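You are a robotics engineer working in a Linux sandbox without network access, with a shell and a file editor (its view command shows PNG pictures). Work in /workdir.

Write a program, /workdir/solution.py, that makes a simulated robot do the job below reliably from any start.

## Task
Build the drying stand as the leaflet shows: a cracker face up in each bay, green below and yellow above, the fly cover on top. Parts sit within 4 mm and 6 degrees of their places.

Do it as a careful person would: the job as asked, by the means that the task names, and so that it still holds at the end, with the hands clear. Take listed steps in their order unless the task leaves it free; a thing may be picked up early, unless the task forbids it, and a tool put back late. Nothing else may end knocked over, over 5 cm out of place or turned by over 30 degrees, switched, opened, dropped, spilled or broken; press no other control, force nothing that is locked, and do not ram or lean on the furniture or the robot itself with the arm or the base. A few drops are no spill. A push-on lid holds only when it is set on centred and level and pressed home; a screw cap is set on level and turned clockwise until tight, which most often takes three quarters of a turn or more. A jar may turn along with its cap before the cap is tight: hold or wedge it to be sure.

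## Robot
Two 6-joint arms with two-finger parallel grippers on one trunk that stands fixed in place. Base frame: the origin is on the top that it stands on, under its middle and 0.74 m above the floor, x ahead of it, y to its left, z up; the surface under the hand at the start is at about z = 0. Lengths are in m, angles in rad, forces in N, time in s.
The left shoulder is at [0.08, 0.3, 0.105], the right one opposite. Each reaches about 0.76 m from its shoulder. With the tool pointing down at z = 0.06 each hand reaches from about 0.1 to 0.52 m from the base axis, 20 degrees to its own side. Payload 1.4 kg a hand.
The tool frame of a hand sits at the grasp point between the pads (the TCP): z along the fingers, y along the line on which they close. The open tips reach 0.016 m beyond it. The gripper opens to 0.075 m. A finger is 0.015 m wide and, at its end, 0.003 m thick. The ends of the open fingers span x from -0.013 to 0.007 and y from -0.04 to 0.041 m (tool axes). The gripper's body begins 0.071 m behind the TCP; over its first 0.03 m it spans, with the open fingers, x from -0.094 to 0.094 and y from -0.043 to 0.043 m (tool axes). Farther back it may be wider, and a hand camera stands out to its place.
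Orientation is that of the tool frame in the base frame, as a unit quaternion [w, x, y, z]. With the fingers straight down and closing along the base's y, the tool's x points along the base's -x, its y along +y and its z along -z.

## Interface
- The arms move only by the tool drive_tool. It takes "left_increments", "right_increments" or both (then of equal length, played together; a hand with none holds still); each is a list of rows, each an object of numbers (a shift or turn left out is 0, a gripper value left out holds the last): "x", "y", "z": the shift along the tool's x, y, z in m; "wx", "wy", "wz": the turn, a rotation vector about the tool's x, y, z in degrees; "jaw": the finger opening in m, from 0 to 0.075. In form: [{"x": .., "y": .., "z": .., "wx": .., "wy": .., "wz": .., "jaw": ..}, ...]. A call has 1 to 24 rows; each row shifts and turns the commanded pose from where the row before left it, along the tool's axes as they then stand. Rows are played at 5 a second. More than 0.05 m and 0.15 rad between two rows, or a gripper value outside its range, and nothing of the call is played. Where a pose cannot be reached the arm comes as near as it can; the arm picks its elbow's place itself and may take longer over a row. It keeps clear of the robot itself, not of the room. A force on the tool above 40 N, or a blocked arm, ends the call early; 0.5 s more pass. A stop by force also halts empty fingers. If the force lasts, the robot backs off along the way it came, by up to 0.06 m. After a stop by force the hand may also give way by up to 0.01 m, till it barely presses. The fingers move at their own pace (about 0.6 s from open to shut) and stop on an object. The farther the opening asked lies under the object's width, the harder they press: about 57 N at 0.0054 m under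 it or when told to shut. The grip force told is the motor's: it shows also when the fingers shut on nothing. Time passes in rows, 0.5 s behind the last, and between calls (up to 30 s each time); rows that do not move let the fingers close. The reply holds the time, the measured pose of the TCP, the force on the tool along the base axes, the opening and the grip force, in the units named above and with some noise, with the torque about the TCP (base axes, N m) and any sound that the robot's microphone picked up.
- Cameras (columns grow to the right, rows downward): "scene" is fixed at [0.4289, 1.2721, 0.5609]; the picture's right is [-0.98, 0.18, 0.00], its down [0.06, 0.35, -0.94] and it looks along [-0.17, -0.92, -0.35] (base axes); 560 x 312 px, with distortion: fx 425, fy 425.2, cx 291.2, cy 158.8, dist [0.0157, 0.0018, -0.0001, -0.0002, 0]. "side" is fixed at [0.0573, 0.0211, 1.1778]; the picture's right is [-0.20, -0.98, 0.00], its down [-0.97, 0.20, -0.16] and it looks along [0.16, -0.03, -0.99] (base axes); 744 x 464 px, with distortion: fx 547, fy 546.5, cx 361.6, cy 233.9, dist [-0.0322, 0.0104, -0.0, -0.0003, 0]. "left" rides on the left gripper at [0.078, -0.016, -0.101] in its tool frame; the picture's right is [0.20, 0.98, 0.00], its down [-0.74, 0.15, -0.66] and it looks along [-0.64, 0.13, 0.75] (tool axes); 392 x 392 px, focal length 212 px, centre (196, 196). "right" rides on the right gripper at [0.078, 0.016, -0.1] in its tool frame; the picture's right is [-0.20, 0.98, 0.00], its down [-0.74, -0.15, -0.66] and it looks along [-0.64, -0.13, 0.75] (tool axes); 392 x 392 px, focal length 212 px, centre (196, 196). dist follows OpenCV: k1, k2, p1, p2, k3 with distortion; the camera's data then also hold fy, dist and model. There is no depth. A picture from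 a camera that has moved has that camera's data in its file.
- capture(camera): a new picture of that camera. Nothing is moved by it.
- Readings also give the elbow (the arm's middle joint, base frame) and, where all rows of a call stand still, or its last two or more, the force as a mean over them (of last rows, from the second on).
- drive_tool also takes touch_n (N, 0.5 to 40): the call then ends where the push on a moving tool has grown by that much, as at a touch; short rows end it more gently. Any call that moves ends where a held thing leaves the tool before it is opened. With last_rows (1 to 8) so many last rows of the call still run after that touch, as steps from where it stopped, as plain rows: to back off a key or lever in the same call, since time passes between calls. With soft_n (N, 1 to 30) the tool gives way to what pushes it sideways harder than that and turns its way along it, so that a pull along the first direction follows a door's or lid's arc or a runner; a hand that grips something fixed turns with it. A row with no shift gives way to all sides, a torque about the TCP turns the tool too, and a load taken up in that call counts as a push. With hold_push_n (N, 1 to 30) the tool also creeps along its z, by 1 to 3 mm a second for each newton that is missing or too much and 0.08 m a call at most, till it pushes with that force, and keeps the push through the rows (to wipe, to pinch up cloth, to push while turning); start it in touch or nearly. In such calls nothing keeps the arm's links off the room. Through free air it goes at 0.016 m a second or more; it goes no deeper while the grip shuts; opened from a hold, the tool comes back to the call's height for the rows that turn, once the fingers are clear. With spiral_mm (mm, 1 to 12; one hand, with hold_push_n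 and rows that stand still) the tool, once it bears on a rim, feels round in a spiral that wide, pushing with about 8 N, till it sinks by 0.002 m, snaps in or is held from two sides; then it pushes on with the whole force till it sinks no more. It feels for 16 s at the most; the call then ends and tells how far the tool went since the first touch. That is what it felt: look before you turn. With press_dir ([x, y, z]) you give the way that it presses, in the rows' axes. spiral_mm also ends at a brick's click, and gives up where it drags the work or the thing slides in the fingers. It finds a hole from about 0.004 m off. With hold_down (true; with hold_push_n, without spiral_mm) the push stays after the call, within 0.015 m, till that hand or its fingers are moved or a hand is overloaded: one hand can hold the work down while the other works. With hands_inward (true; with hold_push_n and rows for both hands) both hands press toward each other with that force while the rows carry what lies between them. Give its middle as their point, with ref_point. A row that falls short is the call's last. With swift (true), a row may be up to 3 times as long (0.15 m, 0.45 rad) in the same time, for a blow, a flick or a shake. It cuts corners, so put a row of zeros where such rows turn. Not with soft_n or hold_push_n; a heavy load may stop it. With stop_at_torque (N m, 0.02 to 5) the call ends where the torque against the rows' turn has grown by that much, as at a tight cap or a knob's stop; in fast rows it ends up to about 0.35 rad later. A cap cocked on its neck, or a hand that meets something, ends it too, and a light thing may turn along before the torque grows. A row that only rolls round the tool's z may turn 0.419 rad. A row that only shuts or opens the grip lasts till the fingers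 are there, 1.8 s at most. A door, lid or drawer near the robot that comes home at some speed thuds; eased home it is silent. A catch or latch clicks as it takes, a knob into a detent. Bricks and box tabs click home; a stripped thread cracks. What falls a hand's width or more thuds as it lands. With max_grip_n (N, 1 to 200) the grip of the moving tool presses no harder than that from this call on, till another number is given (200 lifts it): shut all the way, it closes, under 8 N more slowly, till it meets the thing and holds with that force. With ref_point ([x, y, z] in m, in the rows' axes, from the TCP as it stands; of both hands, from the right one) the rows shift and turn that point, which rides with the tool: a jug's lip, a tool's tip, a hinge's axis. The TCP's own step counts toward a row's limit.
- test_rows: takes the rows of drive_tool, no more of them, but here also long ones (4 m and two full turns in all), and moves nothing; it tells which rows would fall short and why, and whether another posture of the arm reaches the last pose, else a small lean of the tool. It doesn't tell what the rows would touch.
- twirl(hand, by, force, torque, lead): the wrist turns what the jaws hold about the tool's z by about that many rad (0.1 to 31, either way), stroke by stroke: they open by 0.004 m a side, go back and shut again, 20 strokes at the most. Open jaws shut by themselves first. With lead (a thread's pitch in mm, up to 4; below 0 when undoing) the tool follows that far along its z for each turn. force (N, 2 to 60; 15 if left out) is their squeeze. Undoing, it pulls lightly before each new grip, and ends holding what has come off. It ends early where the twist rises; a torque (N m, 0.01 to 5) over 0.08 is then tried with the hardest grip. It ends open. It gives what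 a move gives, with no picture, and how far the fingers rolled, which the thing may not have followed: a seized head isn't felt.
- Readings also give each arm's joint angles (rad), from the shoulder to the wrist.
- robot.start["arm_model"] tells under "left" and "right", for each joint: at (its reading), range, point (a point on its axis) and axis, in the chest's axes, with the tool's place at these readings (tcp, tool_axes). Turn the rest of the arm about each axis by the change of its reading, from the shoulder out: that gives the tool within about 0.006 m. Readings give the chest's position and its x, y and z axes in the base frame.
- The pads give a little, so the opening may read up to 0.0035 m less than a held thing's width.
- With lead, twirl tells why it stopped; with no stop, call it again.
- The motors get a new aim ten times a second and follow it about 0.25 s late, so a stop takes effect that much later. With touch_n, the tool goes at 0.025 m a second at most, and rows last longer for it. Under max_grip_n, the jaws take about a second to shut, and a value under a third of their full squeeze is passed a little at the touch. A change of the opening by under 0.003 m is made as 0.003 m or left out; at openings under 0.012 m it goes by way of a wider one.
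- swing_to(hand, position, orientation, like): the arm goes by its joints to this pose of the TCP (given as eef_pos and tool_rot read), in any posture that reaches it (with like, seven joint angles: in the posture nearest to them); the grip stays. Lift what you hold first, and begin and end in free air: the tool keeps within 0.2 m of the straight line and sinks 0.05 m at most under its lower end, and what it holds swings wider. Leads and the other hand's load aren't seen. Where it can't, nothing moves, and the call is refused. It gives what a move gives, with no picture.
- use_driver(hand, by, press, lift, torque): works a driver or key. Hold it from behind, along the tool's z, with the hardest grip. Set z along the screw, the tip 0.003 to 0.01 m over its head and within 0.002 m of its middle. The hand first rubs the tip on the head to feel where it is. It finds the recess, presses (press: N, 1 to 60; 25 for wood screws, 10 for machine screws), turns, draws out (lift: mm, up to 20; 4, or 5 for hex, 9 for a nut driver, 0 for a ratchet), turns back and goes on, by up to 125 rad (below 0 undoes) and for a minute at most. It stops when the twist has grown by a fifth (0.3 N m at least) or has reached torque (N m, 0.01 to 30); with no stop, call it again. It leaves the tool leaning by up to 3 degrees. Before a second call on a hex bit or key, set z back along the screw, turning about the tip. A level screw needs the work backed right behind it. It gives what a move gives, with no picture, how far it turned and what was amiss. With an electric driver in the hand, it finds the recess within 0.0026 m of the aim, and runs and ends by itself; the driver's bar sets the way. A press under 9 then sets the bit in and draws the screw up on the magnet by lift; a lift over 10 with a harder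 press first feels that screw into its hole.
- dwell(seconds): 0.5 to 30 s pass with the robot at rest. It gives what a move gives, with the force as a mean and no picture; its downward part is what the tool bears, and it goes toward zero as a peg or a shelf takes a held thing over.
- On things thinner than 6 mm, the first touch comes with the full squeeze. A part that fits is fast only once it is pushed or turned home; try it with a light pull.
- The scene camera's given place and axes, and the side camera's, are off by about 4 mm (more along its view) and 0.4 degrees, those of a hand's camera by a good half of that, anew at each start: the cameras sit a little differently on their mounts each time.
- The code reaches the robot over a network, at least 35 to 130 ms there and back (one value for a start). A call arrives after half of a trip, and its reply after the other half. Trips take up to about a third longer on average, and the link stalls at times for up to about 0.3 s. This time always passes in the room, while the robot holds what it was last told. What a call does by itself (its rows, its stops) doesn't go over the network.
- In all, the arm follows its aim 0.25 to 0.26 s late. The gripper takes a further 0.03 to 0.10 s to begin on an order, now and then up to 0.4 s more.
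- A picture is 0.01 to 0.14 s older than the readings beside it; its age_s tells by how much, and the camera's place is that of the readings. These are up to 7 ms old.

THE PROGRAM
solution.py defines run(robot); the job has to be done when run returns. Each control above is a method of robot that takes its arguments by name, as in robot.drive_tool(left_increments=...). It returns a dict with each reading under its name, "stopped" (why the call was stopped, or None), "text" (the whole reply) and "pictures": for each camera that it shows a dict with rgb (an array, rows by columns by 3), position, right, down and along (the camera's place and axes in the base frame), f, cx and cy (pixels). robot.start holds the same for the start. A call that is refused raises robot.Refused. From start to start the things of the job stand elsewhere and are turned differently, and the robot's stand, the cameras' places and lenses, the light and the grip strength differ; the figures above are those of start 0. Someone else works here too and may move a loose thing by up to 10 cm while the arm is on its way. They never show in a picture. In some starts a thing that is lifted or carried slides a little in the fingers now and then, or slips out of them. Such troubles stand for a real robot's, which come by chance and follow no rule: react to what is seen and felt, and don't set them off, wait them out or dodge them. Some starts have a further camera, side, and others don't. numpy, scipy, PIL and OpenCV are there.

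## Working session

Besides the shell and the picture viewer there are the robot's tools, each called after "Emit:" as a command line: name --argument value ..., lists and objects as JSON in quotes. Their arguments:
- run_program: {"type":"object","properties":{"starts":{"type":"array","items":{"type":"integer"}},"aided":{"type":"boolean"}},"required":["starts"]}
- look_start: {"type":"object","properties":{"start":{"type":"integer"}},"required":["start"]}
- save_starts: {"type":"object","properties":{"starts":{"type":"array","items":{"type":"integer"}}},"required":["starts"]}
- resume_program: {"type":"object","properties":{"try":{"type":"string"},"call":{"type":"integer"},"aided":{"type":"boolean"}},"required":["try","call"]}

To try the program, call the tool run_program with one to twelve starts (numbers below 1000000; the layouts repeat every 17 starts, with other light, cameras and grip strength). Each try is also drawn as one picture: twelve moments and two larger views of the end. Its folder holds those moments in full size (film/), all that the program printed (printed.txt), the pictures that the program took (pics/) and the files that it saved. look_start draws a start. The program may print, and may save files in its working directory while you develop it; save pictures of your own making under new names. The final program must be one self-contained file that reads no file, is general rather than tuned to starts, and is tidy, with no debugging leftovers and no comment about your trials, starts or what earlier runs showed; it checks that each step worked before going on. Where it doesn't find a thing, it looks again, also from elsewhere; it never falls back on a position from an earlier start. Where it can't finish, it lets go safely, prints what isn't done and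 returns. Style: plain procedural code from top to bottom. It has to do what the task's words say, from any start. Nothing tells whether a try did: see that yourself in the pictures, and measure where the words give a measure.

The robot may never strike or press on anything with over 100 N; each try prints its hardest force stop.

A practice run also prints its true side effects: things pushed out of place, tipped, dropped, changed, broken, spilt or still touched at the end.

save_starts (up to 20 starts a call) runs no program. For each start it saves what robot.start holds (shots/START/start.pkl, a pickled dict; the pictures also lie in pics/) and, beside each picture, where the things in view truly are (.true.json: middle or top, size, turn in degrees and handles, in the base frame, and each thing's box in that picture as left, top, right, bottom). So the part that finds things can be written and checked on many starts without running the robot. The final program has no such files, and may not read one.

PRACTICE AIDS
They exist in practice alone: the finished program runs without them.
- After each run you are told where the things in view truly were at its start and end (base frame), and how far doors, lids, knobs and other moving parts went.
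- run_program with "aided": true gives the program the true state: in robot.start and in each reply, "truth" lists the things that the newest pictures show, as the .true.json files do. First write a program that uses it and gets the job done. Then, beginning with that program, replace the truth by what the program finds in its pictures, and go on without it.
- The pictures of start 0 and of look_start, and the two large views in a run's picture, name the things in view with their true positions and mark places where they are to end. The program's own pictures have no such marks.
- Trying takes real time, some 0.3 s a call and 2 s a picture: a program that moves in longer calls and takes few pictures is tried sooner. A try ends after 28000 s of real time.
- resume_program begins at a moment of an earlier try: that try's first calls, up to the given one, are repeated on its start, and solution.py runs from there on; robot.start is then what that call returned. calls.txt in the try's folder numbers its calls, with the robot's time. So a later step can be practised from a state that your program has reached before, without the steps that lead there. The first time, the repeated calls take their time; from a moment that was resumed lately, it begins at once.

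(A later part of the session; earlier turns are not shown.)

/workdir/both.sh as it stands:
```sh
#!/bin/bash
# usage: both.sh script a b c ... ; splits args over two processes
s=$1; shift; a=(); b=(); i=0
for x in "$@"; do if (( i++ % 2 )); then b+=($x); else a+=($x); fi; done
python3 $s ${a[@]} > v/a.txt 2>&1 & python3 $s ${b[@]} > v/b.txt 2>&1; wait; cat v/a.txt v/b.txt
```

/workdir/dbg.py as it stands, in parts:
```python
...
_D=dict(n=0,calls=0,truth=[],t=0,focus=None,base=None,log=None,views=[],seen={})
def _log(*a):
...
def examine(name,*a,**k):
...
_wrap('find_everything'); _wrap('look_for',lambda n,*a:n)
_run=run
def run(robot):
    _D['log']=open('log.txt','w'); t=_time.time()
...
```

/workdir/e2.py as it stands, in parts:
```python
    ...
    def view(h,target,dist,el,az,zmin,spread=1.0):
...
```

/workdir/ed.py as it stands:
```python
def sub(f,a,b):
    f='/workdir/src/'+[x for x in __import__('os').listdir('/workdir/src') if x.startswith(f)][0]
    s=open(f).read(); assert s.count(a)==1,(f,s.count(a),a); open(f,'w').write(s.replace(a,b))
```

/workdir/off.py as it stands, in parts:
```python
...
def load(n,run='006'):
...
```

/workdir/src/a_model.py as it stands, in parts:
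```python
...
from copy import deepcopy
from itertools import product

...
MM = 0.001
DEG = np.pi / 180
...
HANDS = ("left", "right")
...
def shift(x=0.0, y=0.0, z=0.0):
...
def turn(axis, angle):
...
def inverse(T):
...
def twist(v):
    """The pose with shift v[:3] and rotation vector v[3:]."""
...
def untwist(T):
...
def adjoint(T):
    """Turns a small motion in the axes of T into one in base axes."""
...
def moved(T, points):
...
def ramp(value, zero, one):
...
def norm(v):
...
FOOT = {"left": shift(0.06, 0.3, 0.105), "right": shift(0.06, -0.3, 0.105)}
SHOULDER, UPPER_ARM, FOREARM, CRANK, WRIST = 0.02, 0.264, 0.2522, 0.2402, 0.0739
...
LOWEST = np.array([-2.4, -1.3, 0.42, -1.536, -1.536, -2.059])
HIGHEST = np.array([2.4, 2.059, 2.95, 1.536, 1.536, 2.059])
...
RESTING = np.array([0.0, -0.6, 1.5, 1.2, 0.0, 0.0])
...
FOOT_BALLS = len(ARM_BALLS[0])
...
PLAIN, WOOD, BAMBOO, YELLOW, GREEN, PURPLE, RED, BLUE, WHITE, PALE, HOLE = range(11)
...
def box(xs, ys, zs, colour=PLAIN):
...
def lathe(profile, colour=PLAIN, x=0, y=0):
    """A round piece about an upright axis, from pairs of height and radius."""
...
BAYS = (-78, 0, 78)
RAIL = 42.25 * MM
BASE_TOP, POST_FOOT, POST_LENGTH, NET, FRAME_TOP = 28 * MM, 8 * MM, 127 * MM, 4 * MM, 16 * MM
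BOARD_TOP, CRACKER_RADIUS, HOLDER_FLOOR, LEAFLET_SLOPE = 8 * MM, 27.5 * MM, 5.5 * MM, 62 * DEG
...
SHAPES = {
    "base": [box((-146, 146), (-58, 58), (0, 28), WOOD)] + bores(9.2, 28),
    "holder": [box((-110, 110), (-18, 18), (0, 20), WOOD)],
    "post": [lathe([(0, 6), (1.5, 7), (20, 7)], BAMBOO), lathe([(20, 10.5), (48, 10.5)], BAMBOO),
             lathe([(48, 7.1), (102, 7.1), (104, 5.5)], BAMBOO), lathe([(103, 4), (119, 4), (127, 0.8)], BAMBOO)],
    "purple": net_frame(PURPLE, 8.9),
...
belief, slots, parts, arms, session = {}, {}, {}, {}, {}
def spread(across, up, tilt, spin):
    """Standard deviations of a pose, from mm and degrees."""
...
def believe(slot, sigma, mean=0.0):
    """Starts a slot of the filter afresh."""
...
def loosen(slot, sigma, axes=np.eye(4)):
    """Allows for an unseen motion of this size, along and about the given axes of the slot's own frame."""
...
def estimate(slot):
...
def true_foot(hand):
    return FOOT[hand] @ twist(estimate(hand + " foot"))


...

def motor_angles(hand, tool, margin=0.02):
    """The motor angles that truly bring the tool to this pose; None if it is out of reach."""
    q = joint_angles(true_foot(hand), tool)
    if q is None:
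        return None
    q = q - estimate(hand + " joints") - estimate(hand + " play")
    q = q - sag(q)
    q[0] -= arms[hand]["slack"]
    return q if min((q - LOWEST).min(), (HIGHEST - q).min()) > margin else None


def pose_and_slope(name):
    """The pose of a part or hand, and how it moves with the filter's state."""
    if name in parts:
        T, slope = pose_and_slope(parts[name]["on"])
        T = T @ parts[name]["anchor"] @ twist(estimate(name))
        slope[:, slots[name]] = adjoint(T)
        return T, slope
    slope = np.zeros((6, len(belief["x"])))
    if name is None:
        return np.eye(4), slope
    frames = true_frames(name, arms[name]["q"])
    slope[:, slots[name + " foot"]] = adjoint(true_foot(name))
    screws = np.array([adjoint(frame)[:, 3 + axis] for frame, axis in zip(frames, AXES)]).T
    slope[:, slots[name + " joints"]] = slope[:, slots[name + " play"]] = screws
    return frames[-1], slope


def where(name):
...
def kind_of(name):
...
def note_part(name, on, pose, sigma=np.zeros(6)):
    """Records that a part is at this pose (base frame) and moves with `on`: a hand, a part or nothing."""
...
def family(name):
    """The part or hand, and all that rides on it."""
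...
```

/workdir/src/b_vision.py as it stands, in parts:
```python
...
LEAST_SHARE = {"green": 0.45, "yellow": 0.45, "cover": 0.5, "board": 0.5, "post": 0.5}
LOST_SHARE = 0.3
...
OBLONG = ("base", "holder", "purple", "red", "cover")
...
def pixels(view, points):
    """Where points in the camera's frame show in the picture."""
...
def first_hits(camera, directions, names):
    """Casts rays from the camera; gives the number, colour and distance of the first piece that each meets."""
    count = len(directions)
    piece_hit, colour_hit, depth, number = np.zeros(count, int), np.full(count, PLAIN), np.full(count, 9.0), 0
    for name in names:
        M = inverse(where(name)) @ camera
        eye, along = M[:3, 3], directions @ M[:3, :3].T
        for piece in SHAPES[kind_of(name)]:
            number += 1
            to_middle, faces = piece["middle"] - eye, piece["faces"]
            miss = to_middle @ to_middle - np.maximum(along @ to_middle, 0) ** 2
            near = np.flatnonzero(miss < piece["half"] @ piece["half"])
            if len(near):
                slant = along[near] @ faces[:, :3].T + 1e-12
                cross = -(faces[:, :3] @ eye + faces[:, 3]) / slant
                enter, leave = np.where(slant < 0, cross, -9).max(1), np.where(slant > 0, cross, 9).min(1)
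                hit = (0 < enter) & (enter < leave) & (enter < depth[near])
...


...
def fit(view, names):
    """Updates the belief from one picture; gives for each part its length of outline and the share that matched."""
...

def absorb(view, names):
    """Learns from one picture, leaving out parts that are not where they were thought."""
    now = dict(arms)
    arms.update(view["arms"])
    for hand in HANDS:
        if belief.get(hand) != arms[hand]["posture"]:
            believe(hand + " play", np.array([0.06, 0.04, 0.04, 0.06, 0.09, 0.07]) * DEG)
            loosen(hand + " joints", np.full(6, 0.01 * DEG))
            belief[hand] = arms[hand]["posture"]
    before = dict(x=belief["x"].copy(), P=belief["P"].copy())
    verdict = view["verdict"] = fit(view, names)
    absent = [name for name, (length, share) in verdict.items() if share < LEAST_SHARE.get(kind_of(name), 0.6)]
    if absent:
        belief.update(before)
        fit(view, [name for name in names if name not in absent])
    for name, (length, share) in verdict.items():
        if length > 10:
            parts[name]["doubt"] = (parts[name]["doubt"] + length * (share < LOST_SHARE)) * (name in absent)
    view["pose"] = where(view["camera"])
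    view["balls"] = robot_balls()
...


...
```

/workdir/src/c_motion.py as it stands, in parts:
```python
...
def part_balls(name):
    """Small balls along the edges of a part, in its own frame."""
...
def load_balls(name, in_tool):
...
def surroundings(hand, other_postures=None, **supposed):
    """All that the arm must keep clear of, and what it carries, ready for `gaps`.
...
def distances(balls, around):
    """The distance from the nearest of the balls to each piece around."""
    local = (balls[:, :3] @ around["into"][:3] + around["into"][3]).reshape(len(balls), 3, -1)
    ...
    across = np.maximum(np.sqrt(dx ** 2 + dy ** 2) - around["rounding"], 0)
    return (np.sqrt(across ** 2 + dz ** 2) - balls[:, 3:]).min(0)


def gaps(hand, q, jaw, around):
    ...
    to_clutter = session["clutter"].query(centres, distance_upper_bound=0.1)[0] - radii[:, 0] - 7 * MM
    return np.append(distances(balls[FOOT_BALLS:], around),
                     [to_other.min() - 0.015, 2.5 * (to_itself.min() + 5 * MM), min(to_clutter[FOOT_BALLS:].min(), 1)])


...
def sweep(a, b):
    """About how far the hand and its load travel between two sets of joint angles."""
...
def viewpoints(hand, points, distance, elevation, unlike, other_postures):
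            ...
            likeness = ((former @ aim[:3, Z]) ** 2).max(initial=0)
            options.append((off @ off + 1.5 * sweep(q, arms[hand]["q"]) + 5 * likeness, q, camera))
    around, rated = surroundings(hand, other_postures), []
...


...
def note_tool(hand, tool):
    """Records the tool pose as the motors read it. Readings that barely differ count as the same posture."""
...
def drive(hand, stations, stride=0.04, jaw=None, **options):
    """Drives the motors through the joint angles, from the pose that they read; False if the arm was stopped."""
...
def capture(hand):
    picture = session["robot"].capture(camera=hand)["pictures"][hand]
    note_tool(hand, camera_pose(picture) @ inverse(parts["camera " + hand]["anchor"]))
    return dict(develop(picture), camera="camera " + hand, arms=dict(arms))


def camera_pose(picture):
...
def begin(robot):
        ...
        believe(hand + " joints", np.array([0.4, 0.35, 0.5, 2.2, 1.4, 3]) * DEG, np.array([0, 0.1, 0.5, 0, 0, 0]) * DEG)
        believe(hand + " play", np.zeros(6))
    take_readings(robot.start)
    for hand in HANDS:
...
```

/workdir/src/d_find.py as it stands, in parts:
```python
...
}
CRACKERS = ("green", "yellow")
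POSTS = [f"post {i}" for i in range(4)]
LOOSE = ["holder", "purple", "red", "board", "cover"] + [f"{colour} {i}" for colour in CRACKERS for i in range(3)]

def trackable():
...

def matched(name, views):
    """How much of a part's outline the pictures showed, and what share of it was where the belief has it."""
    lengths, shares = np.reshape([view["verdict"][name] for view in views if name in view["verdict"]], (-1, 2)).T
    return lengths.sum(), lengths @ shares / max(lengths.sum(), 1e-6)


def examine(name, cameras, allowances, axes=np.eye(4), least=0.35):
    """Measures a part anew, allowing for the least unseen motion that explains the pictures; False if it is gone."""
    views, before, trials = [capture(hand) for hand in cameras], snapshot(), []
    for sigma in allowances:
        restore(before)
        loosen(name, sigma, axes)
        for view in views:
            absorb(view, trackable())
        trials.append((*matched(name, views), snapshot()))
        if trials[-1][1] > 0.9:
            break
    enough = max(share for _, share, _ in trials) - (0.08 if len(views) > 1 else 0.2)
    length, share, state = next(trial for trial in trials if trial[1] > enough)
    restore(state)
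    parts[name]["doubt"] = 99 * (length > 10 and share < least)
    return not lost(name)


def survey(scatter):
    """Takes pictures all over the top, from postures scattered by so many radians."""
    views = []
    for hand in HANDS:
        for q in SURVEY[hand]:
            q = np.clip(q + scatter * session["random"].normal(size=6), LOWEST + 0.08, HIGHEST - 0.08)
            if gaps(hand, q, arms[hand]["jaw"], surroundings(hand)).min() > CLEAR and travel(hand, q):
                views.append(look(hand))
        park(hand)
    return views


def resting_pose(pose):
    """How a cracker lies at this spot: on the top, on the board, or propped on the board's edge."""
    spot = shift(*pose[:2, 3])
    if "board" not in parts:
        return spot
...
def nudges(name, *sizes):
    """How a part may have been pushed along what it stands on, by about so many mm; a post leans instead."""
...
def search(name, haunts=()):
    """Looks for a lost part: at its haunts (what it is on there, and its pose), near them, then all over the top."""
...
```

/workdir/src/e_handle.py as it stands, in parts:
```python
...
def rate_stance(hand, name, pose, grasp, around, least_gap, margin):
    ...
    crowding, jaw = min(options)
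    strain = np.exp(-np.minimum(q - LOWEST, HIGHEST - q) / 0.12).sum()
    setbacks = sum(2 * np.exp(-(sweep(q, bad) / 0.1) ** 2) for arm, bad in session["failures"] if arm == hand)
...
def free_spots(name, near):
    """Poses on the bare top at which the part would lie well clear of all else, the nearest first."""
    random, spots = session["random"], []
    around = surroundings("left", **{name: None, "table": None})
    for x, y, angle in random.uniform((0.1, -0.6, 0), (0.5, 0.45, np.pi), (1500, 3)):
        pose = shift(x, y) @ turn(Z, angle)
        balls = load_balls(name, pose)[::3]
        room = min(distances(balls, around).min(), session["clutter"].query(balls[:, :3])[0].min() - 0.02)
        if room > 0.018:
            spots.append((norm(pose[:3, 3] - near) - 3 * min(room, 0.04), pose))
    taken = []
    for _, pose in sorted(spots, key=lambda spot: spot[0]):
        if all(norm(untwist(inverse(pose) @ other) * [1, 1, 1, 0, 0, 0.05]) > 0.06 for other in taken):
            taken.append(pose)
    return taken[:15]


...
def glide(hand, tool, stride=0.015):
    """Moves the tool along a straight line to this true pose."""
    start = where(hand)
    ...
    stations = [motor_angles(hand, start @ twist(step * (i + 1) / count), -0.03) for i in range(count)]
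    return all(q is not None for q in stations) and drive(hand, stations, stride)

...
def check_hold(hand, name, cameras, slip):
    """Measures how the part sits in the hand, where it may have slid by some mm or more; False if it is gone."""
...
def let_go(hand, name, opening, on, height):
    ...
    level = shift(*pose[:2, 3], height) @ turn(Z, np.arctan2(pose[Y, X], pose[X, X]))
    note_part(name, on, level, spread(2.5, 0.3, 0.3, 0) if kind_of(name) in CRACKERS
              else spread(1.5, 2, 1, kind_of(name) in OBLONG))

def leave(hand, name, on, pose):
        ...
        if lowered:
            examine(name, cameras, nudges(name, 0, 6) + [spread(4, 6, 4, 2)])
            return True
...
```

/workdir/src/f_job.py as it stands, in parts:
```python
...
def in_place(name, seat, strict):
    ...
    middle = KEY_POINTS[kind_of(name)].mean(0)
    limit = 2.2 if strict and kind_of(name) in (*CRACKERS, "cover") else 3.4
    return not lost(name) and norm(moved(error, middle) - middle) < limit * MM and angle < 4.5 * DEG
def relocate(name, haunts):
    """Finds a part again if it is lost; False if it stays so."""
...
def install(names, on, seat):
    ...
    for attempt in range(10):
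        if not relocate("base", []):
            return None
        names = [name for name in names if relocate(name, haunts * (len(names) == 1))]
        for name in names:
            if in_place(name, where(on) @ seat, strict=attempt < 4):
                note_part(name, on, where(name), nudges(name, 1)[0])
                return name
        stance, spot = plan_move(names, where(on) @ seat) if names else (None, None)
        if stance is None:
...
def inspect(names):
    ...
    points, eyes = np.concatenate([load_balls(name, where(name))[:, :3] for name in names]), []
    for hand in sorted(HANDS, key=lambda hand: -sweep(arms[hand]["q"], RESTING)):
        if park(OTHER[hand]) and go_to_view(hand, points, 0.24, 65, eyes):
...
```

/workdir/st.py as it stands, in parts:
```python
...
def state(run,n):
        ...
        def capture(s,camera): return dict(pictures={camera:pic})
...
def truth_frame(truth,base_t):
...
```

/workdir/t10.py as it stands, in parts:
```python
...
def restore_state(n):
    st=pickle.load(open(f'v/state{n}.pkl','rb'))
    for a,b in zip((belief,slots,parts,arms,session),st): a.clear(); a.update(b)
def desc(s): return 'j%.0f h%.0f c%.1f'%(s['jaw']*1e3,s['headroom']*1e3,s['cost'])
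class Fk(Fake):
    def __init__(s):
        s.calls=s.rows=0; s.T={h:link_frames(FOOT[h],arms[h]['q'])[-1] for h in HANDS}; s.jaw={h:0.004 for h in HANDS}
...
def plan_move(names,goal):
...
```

View /workdir/v/a.png

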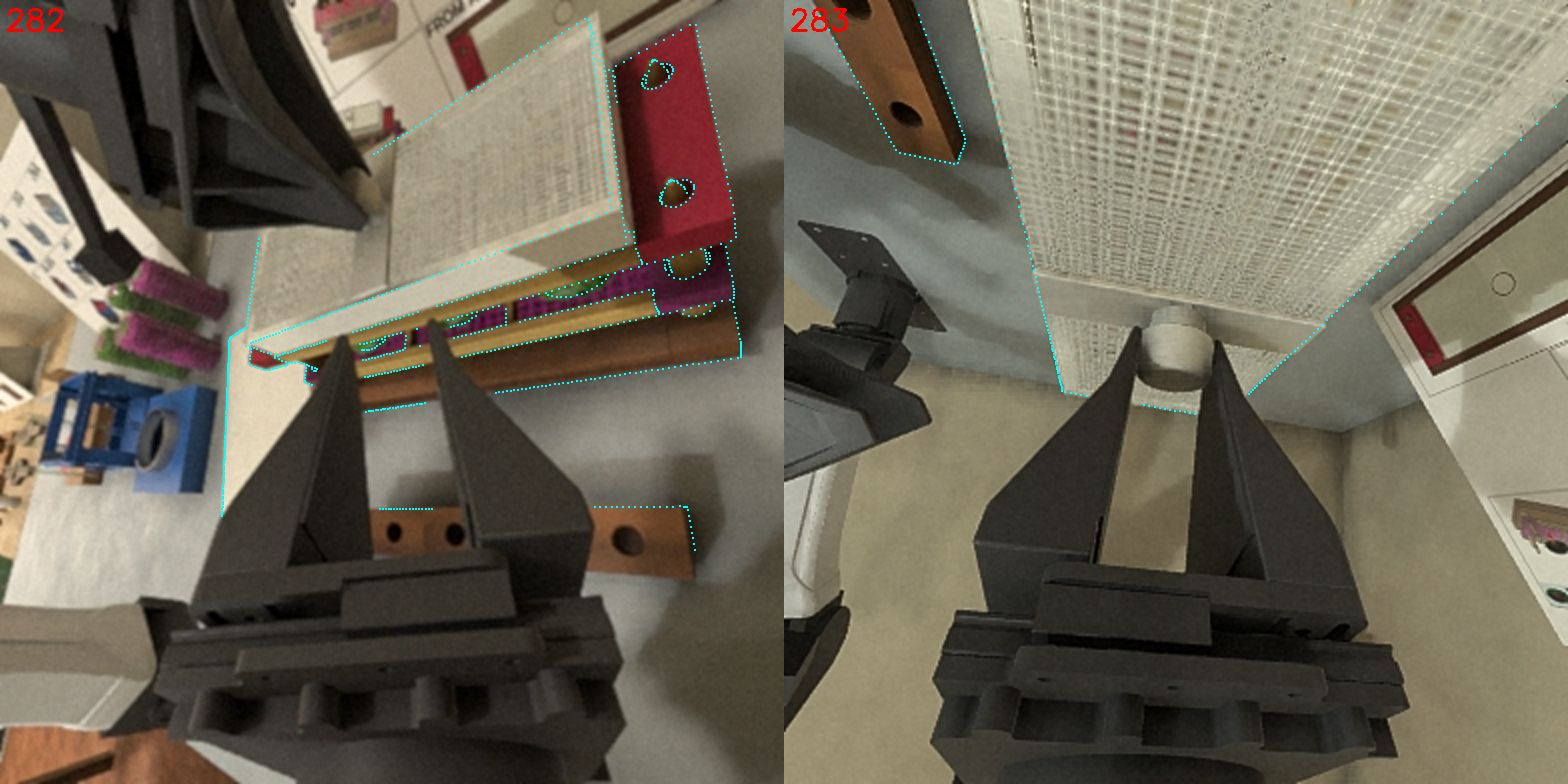

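```bash
cd /workdir && cat > t36.py <<'E'
exec(open('st.py').read())
ims=[]
for run,n in (('012_start28',302),('012_start28',316),('012_start28',317),('012_start35',262),('012_start34',277),('012_start34',278)):
    pic,hand,focus,truth=state(run,n); view=capture(hand); absorb(view,trackable())
    xs=np.arange(-125,125,1/3.)*MM; ys=np.arange(-55,55,1/3.)*MM
    P=np.stack(np.meshgrid(xs,ys,[0.026]),-1)[:,:,0]
    px=pixels(view,moved(inverse(view['pose'])@where('cover'),P))
    im=cv2.remap(pic['rgb'][...,::-1].copy(),px[...,0].astype(np.float32),px[...,1].astype(np.float32),cv2.INTER_CUBIC)
    for x in (-112,-108,-10,10,108,112): cv2.line(im,(int((x+125)*3),0),(int((x+125)*3),22),(0,0,255)); cv2.line(im,(int((x+125)*3),160),(int((x+125)*3),170),(0,0,255))
    for y in (-46,-42,42,46): cv2.line(im,(0,int((y+55)*3)),(35,int((y+55)*3)),(0,0,255)); cv2.line(im,(200,int((y+55)*3)),(210,int((y+55)*3)),(0,0,255))
    ims.append(im)
cv2.imwrite('v/a.png',np.vstack([np.hstack(ims[i:i+2]) for i in (0,2,4)]))
E
python3 t36.py
```

```text
(no output)
```

View /workdir/v/a.png

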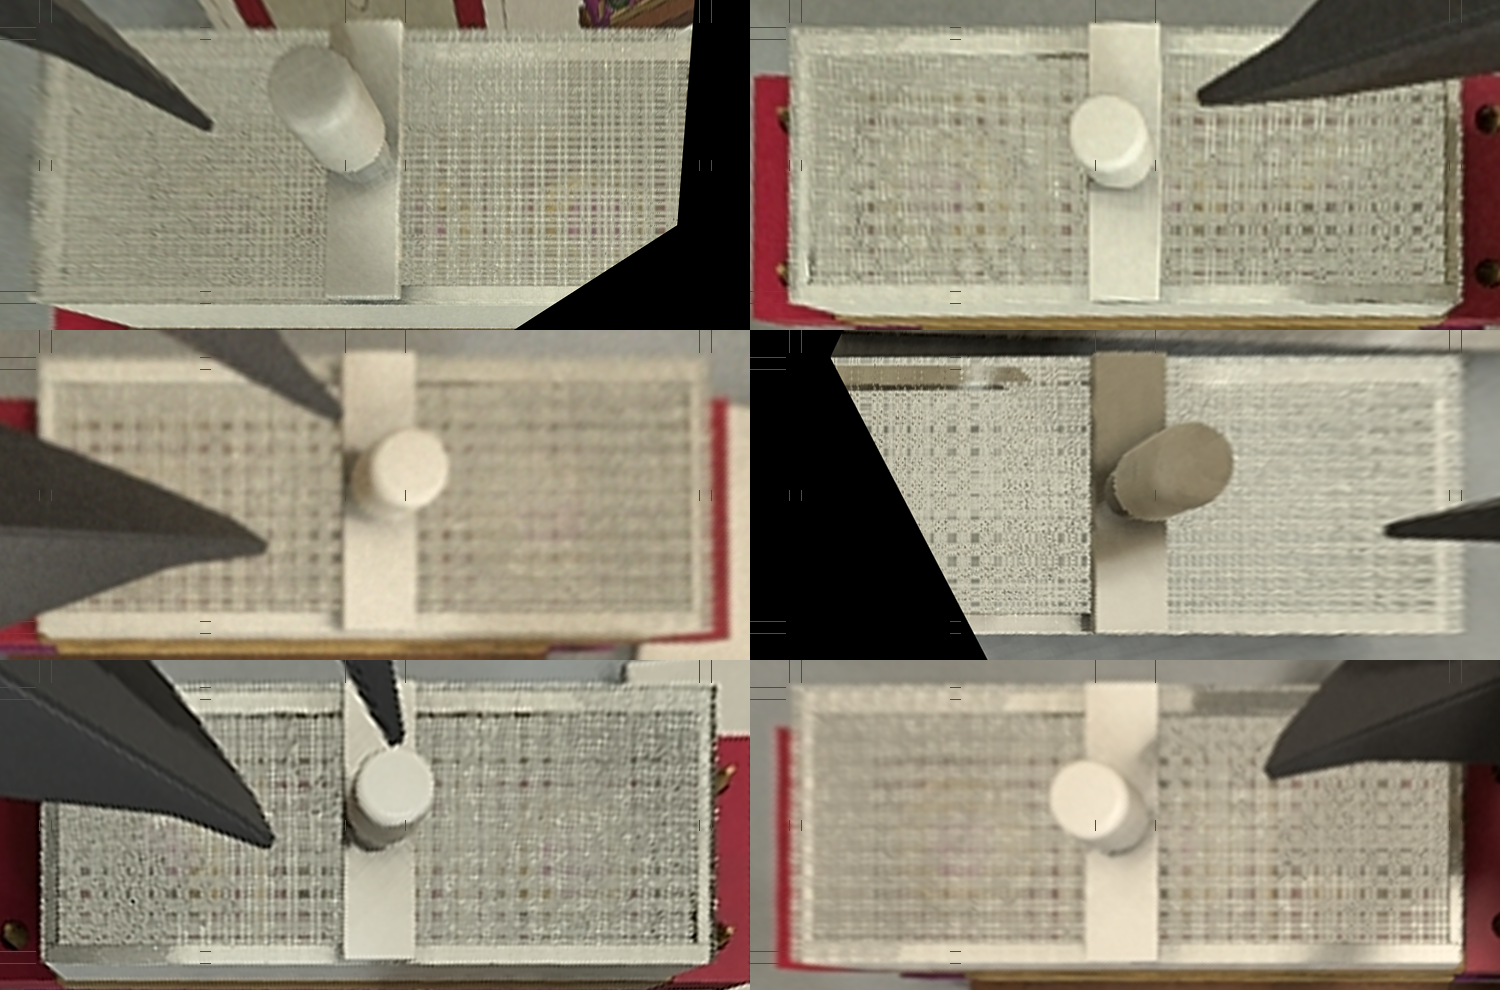

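```bash
cd /workdir && cat > t37.py <<'E'
exec(open('st.py').read())
import re
def variants():
    top=box((-112, 112), (-46, 46), (25.7, 26), WHITE); body=box((-111.9, 111.9), (-45.9, 45.9), (0, 25.7), PALE)
    whole=box((-112, 112), (-46, 46), (0, 26), WHITE)
    bar=box((-12,12),(-46,46),(26,28),PALE); knob=lathe([(26, 12), (52, 12)]); knobw=lathe([(28, 12), (52, 12)],WHITE)
    return dict(A=[top,body,knob],B=[top,body,bar,knob],C=[top,body,bar,knobw],D=[whole,knob],E=[whole,bar,knob],F=[whole,bar,knobw],G=[whole,lathe([(28, 12), (52, 12)],PALE)])
V=variants(); res={}
for run in sys.argv[1:]:
    rng=np.random.default_rng(1)
    base_t=None
    for k in range(1,14):
        for t in pickle.load(open(f'runs/{run}/s{k:03d}.pkl','rb'))[4]:
            if t['name']=='drying stand base': base_t=t
    for line in open(f'runs/{run}/log.txt'):
        m=re.search(r'exam (\d+)[lr] (\d+)[lr] cover',line)
        if not m: continue
        a,b=int(m[1]),int(m[2])
        pb,hb,_,tb=state(run,b); pa,ha,_,ta=state(run,a)
        class R:
            def capture(s,camera): return dict(pictures={ha:pa,hb:pb})
        tt=[t for t in ta+tb if t['name']=='white fly cover']
        if not tt: continue
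        M=inverse(truth_frame(None,base_t)); want=moved(M,np.array(tt[0]['centre']))
        pert=rng.choice([-1,1])*rng.uniform(0,4.5)*MM
        for v in V:
            state(run,a); session['robot']=R(); SHAPES['cover']=V[v]; on=parts['cover']['on']
            T=where('cover'); T=shift(*(want-moved(T,np.array([0,0,0.026]))))@T@shift(pert)
            note_part('cover',on,T,spread(0.3,0.3,0.3,0.3))
            if on in HANDS: check_hold(on,'cover',[ha,hb],1.5)
            else: examine('cover',[ha,hb],nudges('cover',2.5,6))
            e=inverse(T)[:3,:3]@(moved(where('cover'),np.array([0,0,0.026]))-want)*1e3
            res.setdefault(v,[]).append(e)
pickle.dump(res,open('v/cov%s.pkl'%sys.argv[1][-2:],'wb'))
E
rm -f v/cov*.pkl; time ./both.sh t37.py $(ls runs | grep ^012); python3 - <<'E'
import glob,pickle,numpy as np
R={}
for f in glob.glob('/workdir/v/cov*.pkl'):
    for k,v in pickle.load(open(f,'rb')).items(): R.setdefault(k,[]).extend(v)
for k,v in R.items():
    v=np.array(v); print(k,len(v),'rms',np.sqrt((v**2).mean(0)).round(2),'max',abs(v).max(0).round(1),'n>2',(abs(v)>2).sum(0))
E
```

```text
A 71 rms [0.74 0.52 0.62] max [1.9 1.2 2.4] n>2 [0 0 1]
B 71 rms [0.85 0.58 0.8 ] max [3.3 1.2 2.4] n>2 [2 0 1]
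C 71 rms [0.79 0.58 0.79] max [2.4 1.2 2.4] n>2 [1 0 1]
D 71 rms [1.03 0.5  0.61] max [3.2 1.5 2. ] n>2 [7 0 1]
E 71 rms [0.76 0.47 0.91] max [2.8 1.3 2. ] n>2 [1 0 2]
F 71 rms [0.77 0.47 0.9 ] max [2.9 1.3 2. ] n>2 [2 0 1]
G 71 rms [1.06 0.49 0.58] max [3.2 1.5 2.1] n>2 [8 0 1]
real	7m32.977s
user	11m50.693s
sys	0m33.587s
```

```bash
cd /workdir && python3 - <<'E'
from ed import sub
# arm error model
sub('a','''    return FOOT[hand] @ twist(estimate(hand + " foot"))''','''    return FOOT[hand] @ twist(estimate(hand + " foot") + estimate(hand + " give"))''')
sub('a','''    slope[:, slots[name + " foot"]] = adjoint(true_foot(name))''','''    slope[:, slots[name + " foot"]] = slope[:, slots[name + " give"]] = adjoint(true_foot(name))''')
sub('a','''def motor_angles(hand, tool, margin=0.02):''','''def allow_play(hand, factor=1):
    """Forgets the errors that an arm gets anew in each posture. An arm that is almost straight may fall short."""
    heading, shoulder, elbow = arms[hand]["q"][:3]
    believe(hand + " play", factor * np.array([0.06, 0.04, 0.04, 0.06, 0.09, 0.07]) * DEG)
    believe(hand + " give", spread(factor - 1, factor - 1, 0, 0) / 2)
    loosen(hand + " give", spread(0, 5 * ramp(elbow, 0.95, 0.5), 0, 0),
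           turn(Z, heading) @ turn(Y, shoulder + (elbow - CRANK) / 2))


def motor_angles(hand, tool, margin=0.02):''')
sub('a','''RAIL = 42.25 * MM
''','')
sub('c','''        believe(hand + " play", np.zeros(6))
''','''        allow_play(hand)
''')
sub('b','''def absorb(view, names):
    """Learns from one picture, leaving out parts that are not where they were thought."""
    now = dict(arms)
    arms.update(view["arms"])
    for hand in HANDS:
        if belief.get(hand) != arms[hand]["posture"]:
            believe(hand + " play", np.array([0.06, 0.04, 0.04, 0.06, 0.09, 0.07]) * DEG)
            loosen(hand + " joints", np.full(6, 0.01 * DEG))
            belief[hand] = arms[hand]["posture"]
    before = dict(x=belief["x"].copy(), P=belief["P"].copy())
    verdict = view["verdict"] = fit(view, names)
    absent = [name for name, (length, share) in verdict.items() if share < LEAST_SHARE.get(kind_of(name), 0.6)]
    if absent:
        belief.update(before)
        fit(view, [name for name in names if name not in absent])
    for name, (length, share) in verdict.items():
        if length > 10:
            parts[name]["doubt"] = (parts[name]["doubt"] + length * (share < LOST_SHARE)) * (name in absent)
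''','''def matched(name, views):
    """How much outline the pictures showed of a part and what rides on it, and what share of that matched."""
    verdicts = [view["verdict"].get(member, (0, 0)) for view in views for member in family(name)]
    lengths, shares = np.reshape(verdicts, (-1, 2)).T
    return lengths.sum(), lengths @ shares / max(lengths.sum(), 1e-6)


def misfits(verdict):
    return sum(length > 20 and share < LOST_SHARE for length, share in verdict.values())


def absorb(view, names):
    """Learns from one picture, leaving out parts that are not where they were thought."""
    now = dict(arms)
    arms.update(view["arms"])
    for hand in HANDS:
        if belief.get(hand) != arms[hand]["posture"]:
            allow_play(hand)
            loosen(hand + " joints", np.full(6, 0.01 * DEG))
            belief[hand] = arms[hand]["posture"]
    before = deepcopy(belief)
    verdict = fit(view, names)
    if misfits(verdict) >= 3:
        # With so many things amiss at once, it may rather be the camera that is off.
        belief.update(deepcopy(before))
        allow_play(parts[view["camera"]]["on"], 12)
        shaken, second = deepcopy(belief), fit(view, names)
        before, verdict = (shaken, second) if second and misfits(second) <= 1 else (before, verdict)
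        belief.update(deepcopy(before))
        fit(view, names)
    view["verdict"] = verdict
    absent = [name for name, (length, share) in verdict.items() if share < LEAST_SHARE.get(kind_of(name), 0.6)]
    if absent:
        belief.update(before)
        fit(view, [name for name in names if name not in absent])
    for name in verdict:
        length, share = matched(name, [view])
        if length > 10:
            parts[name]["doubt"] = (parts[name]["doubt"] + length * (share < LOST_SHARE)) * (name in absent and share < 0.6)
''')
sub('d','''def matched(name, views):
    """How much of a part's outline the pictures showed, and what share of it was where the belief has it."""
    lengths, shares = np.reshape([view["verdict"][name] for view in views if name in view["verdict"]], (-1, 2)).T
    return lengths.sum(), lengths @ shares / max(lengths.sum(), 1e-6)


''','')
sub('c','''    picture = session["robot"].capture(camera=hand)["pictures"][hand]
    note_tool(hand, camera_pose(picture) @ inverse(parts["camera " + hand]["anchor"]))
    return''','''    """Takes a picture once the hand has come to rest."""
    for _ in range(4):
        earlier, picture = arms[hand]["tool"], session["robot"].capture(camera=hand)["pictures"][hand]
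        note_tool(hand, camera_pose(picture) @ inverse(parts["camera " + hand]["anchor"]))
        if norm(earlier[:3, 3] - arms[hand]["tool"][:3, 3]) < 2 * MM:
            break
        take_readings(session["robot"].dwell(seconds=0.7))
    return''')
sub('c','''            options.append((off @ off + 1.5 * sweep(q, arms[hand]["q"]) + 5 * likeness, q, camera))''',
'''            effort = 1.5 * sweep(q, arms[hand]["q"]) + 6 * ramp(q[2], 1.0, 0.5)
            options.append((off @ off + effort + 5 * likeness, q, camera))''')
sub('e','''    strain = np.exp(-np.minimum(q - LOWEST, HIGHEST - q) / 0.12).sum()''','''    strain = np.exp(-np.minimum(q - LOWEST, HIGHEST - q) / 0.12).sum() + 1.5 * ramp(q[2], 1.2, 0.6)''')
# distances as a matrix
sub('c','''    """The distance from the nearest of the balls to each piece around."""''','''    """The distance from each of the balls to each piece around."""''')
sub('c','''    return (np.sqrt(across ** 2 + dz ** 2) - balls[:, 3:]).min(0)''','''    return np.sqrt(across ** 2 + dz ** 2) - balls[:, 3:]''')
sub('c','''np.append(distances(balls[FOOT_BALLS:], around),''','''np.append(distances(balls[FOOT_BALLS:], around).min(0),''')
sub('e','''    random, spots = session["random"], []
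    around = surroundings("left", **{name: None, "table": None})
    for x, y, angle in random.uniform((0.1, -0.6, 0), (0.5, 0.45, np.pi), (1500, 3)):
        pose = shift(x, y) @ turn(Z, angle)
        balls = load_balls(name, pose)[::3]
        room = min(distances(balls, around).min(), session["clutter"].query(balls[:, :3])[0].min() - 0.02)
        if room > 0.018:
            spots.append((norm(pose[:3, 3] - near) - 3 * min(room, 0.04), pose))
    taken = []
    for _, pose in sorted(spots, key=lambda spot: spot[0]):
        if all(norm(untwist(inverse(pose) @ other) * [1, 1, 1, 0, 0, 0.05]) > 0.06 for other in taken):
            taken.append(pose)
    return taken[:15]
''','''    around, cell, corner = surroundings("left", **{name: None, "table": None}), 0.004, np.array([-0.1, -0.8])
    floor = np.array([[(*(corner + cell * np.array([i, j])), 0.01, 0) for j in range(360)] for i in range(200)])
    room_map = np.minimum([distances(row, around).min(1) for row in floor],
                          session["clutter"].query(floor[..., :3])[0] - 0.02)
    spots = session["random"].uniform((0.1, -0.6, 0), (0.5, 0.45, np.pi * (kind_of(name) in OBLONG)), (40000, 3))
    room, cos, sin = np.full(len(spots), 0.04), np.cos(spots[:, 2]), np.sin(spots[:, 2])
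    for x, y, *_ in part_balls(name):
        cells = np.rint((spots[:, :2] + np.column_stack([x * cos - y * sin, x * sin + y * cos]) - corner) / cell)
        room = np.minimum(room, room_map[tuple(cells.astype(int).T)])
    spots, taken = spots[np.argsort(norm(spots[:, :2] - near[:2]) - 6 * room + 9 * (room < 0.01))[:sum(room >= 0.01)]], []
    while len(spots) and len(taken) < 25:
        taken.append(shift(*spots[0, :2]) @ turn(Z, spots[0, 2]))
        spots = spots[np.hypot(norm(spots[:, :2] - spots[0, :2]), 0.12 * np.sin(spots[:, 2] - spots[0, 2])) > 0.04]
    return taken
''')
sub('e','''    return all(q is not None for q in stations) and drive(hand, stations, stride)''','''    reachable = list(takewhile(lambda q: q is not None, stations))
    return drive(hand, reachable, stride) and len(reachable) == count''')
sub('e','''    """Moves the tool along a straight line to this true pose."""''','''    """Moves the tool along a straight line to this true pose, or as far as it can; False if it falls short."""''')
sub('a','from itertools import product','from itertools import product, takewhile')
sub('d','''CRACKERS = ("green", "yellow")
''','''CRACKERS = ("green", "yellow")
UNGUIDED = (*CRACKERS, "cover")
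''')
sub('e','''    note_part(name, on, level, spread(2.5, 0.3, 0.3, 0) if kind_of(name) in CRACKERS
              else spread(1.5, 2, 1, kind_of(name) in OBLONG))''','''    spin = kind_of(name) in OBLONG
    note_part(name, on, level, spread(2.5, 0.3, 0.3, spin) if kind_of(name) in UNGUIDED else spread(1.5, 2, 1, spin))''')
sub('e','''nudges(name, 0, 6) + [spread(4, 6, 4, 2)])''','''nudges(name, 0, 6) + [spread(4, 6, 4, 2)] * (kind_of(name) not in UNGUIDED))''')
sub('f','''kind_of(name) in (*CRACKERS, "cover") else''','''kind_of(name) in UNGUIDED else''')
sub('f','''        if not relocate("base", []):
            return None
        names = [name for name in names if relocate(name, haunts * (len(names) == 1))]
''','''        if not (relocate("base", []) and all(relocate(name, haunts * (len(names) == 1)) for name in names)):
            return None
''')
sub('f','''plan_move(names, where(on) @ seat) if names else (None, None)''','''plan_move(names, where(on) @ seat)''')
sub('f','''                note_part(name, on, where(name), nudges(name, 1)[0])''','''                note_part(name, on, where(name), *nudges(name, 0.7))''')
sub('f','''    for hand in sorted(HANDS, key=lambda hand: -sweep(arms[hand]["q"], RESTING)):''','''    for name in names:
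        loosen(name, *nudges(name, 2 if kind_of(name) in UNGUIDED else 0.5))
    for hand in sorted(HANDS, key=lambda hand: -sweep(arms[hand]["q"], RESTING)):''')
s=open('st.py').read()
s=s.replace("    session['robot']=R()\n","    R.dwell=lambda s,seconds: None\n    session['robot']=R()\n    for h in HANDS:\n        if h+' give' not in slots: believe(h+' give',np.zeros(6))\n",1)
s+='''
_take_readings=take_readings
def take_readings(r):
    if r is not None: _take_readings(r)
'''
open('st.py','w').write(s)
s=open('t10.py').read()
s=s.replace("a.clear(); a.update(b)\n","a.clear(); a.update(b)\n    for h in HANDS:\n        if h+' give' not in slots: believe(h+' give',np.zeros(6))\n",1)
open('t10.py','w').write(s)
s=open('dbg.py').read()
s=s.replace("    def capture(s,camera):","    def dwell(s,**k):\n        _D['calls']+=1; _log('DWELL'); return s.r.dwell(**k)\n    def capture(s,camera):",1)
s=s.replace("_run=run\n","_allow_play=allow_play\ndef allow_play(h,factor=1):\n    if factor>1: _log('SHAKY',h)\n    _allow_play(h,factor)\n_run=run\n",1)
open('dbg.py','w').write(s)
E
cat > t38.py <<'E'
exec(open('st.py').read())
for a,b in ((76,77),(78,79)):
    pb,hb,_,tb=state('012_start39',b); pa,ha,_,ta=state('012_start39',a)
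    class R:
        def capture(s,camera): return dict(pictures={ha:pa,hb:pb})
        def dwell(s,seconds): pass
    session['robot']=R(); T=where('post 1'); belief['left']=-1
    views=[]; _c=capture
    def capture(h): views.append(_c(h)); return views[-1]
    print(check_hold('right','post 1',[ha,hb],1.5),(where('post 1')-T)[:3,3]*1e3,estimate('left give')*1e3,estimate('left play')/DEG); capture=_c
    for v in views: print({m:(round(x),round(float(y),2)) for m,(x,y) in v['verdict'].items()})
E
python3 t38.py; python3 t35.py 012_start25 91 purple | tail -n +19 | cut -c1-150
```

```text
True [-0.352  0.389 -0.721] [-14.208  14.126  -7.303   0.      0.      0.   ] [ 0.245  0.15   0.088  0.059 -0.45   0.003]
{'base': (100, 0.72), 'holder': (81, 0.51), 'post 0': (20, 0.58), 'post 1': (21, 0.75), 'purple': (181, 0.67), 'red': (93, 0.12), 'cover': (25, 0.45)}
{'base': (97, 0.93), 'holder': (86, 1.0), 'post 0': (24, 0.98), 'post 1': (19, 0.68), 'purple': (173, 0.97), 'red': (80, 0.76), 'cover': (52, 0.99)}
True [ -8.261  -7.    -11.933] [-5.661  5.619 -3.103  0.     0.     0.   ] [ 0.004 -0.015 -0.001  0.027  0.014  0.018]
{'base': (92, 0.99), 'holder': (71, 1.0), 'post 0': (19, 1.0), 'post 1': (24, 0.91), 'purple': (185, 0.97), 'red': (54, 0.88), 'cover': (37, 0.99)}
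{'base': (94, 0.97), 'holder': (85, 0.86), 'post 0': (33, 0.98), 'post 1': (16, 0.81), 'purple': (201, 0.98), 'red': (33, 1.0), 'cover': (28, 0.83)}
[ 0.346 -0.178] 8 Counter({'right': 9, 'left': 2}) True False
[ 0.291 -0.179] 2 Counter({'right': 11, 'left': 6}) True True
[ 0.22  -0.167] 166 Counter({'right': 17, 'left': 6}) True True
[ 0.265 -0.208] 8 Counter({'right': 21, 'left': 6}) True True
[ 0.374 -0.16 ] 177 Counter({'right': 9}) True False
[ 0.15  -0.152] 158 Counter({'right': 22, 'left': 8}) True True
[ 0.119 -0.036] 102 Counter({'left': 13, 'right': 12}) True True
```

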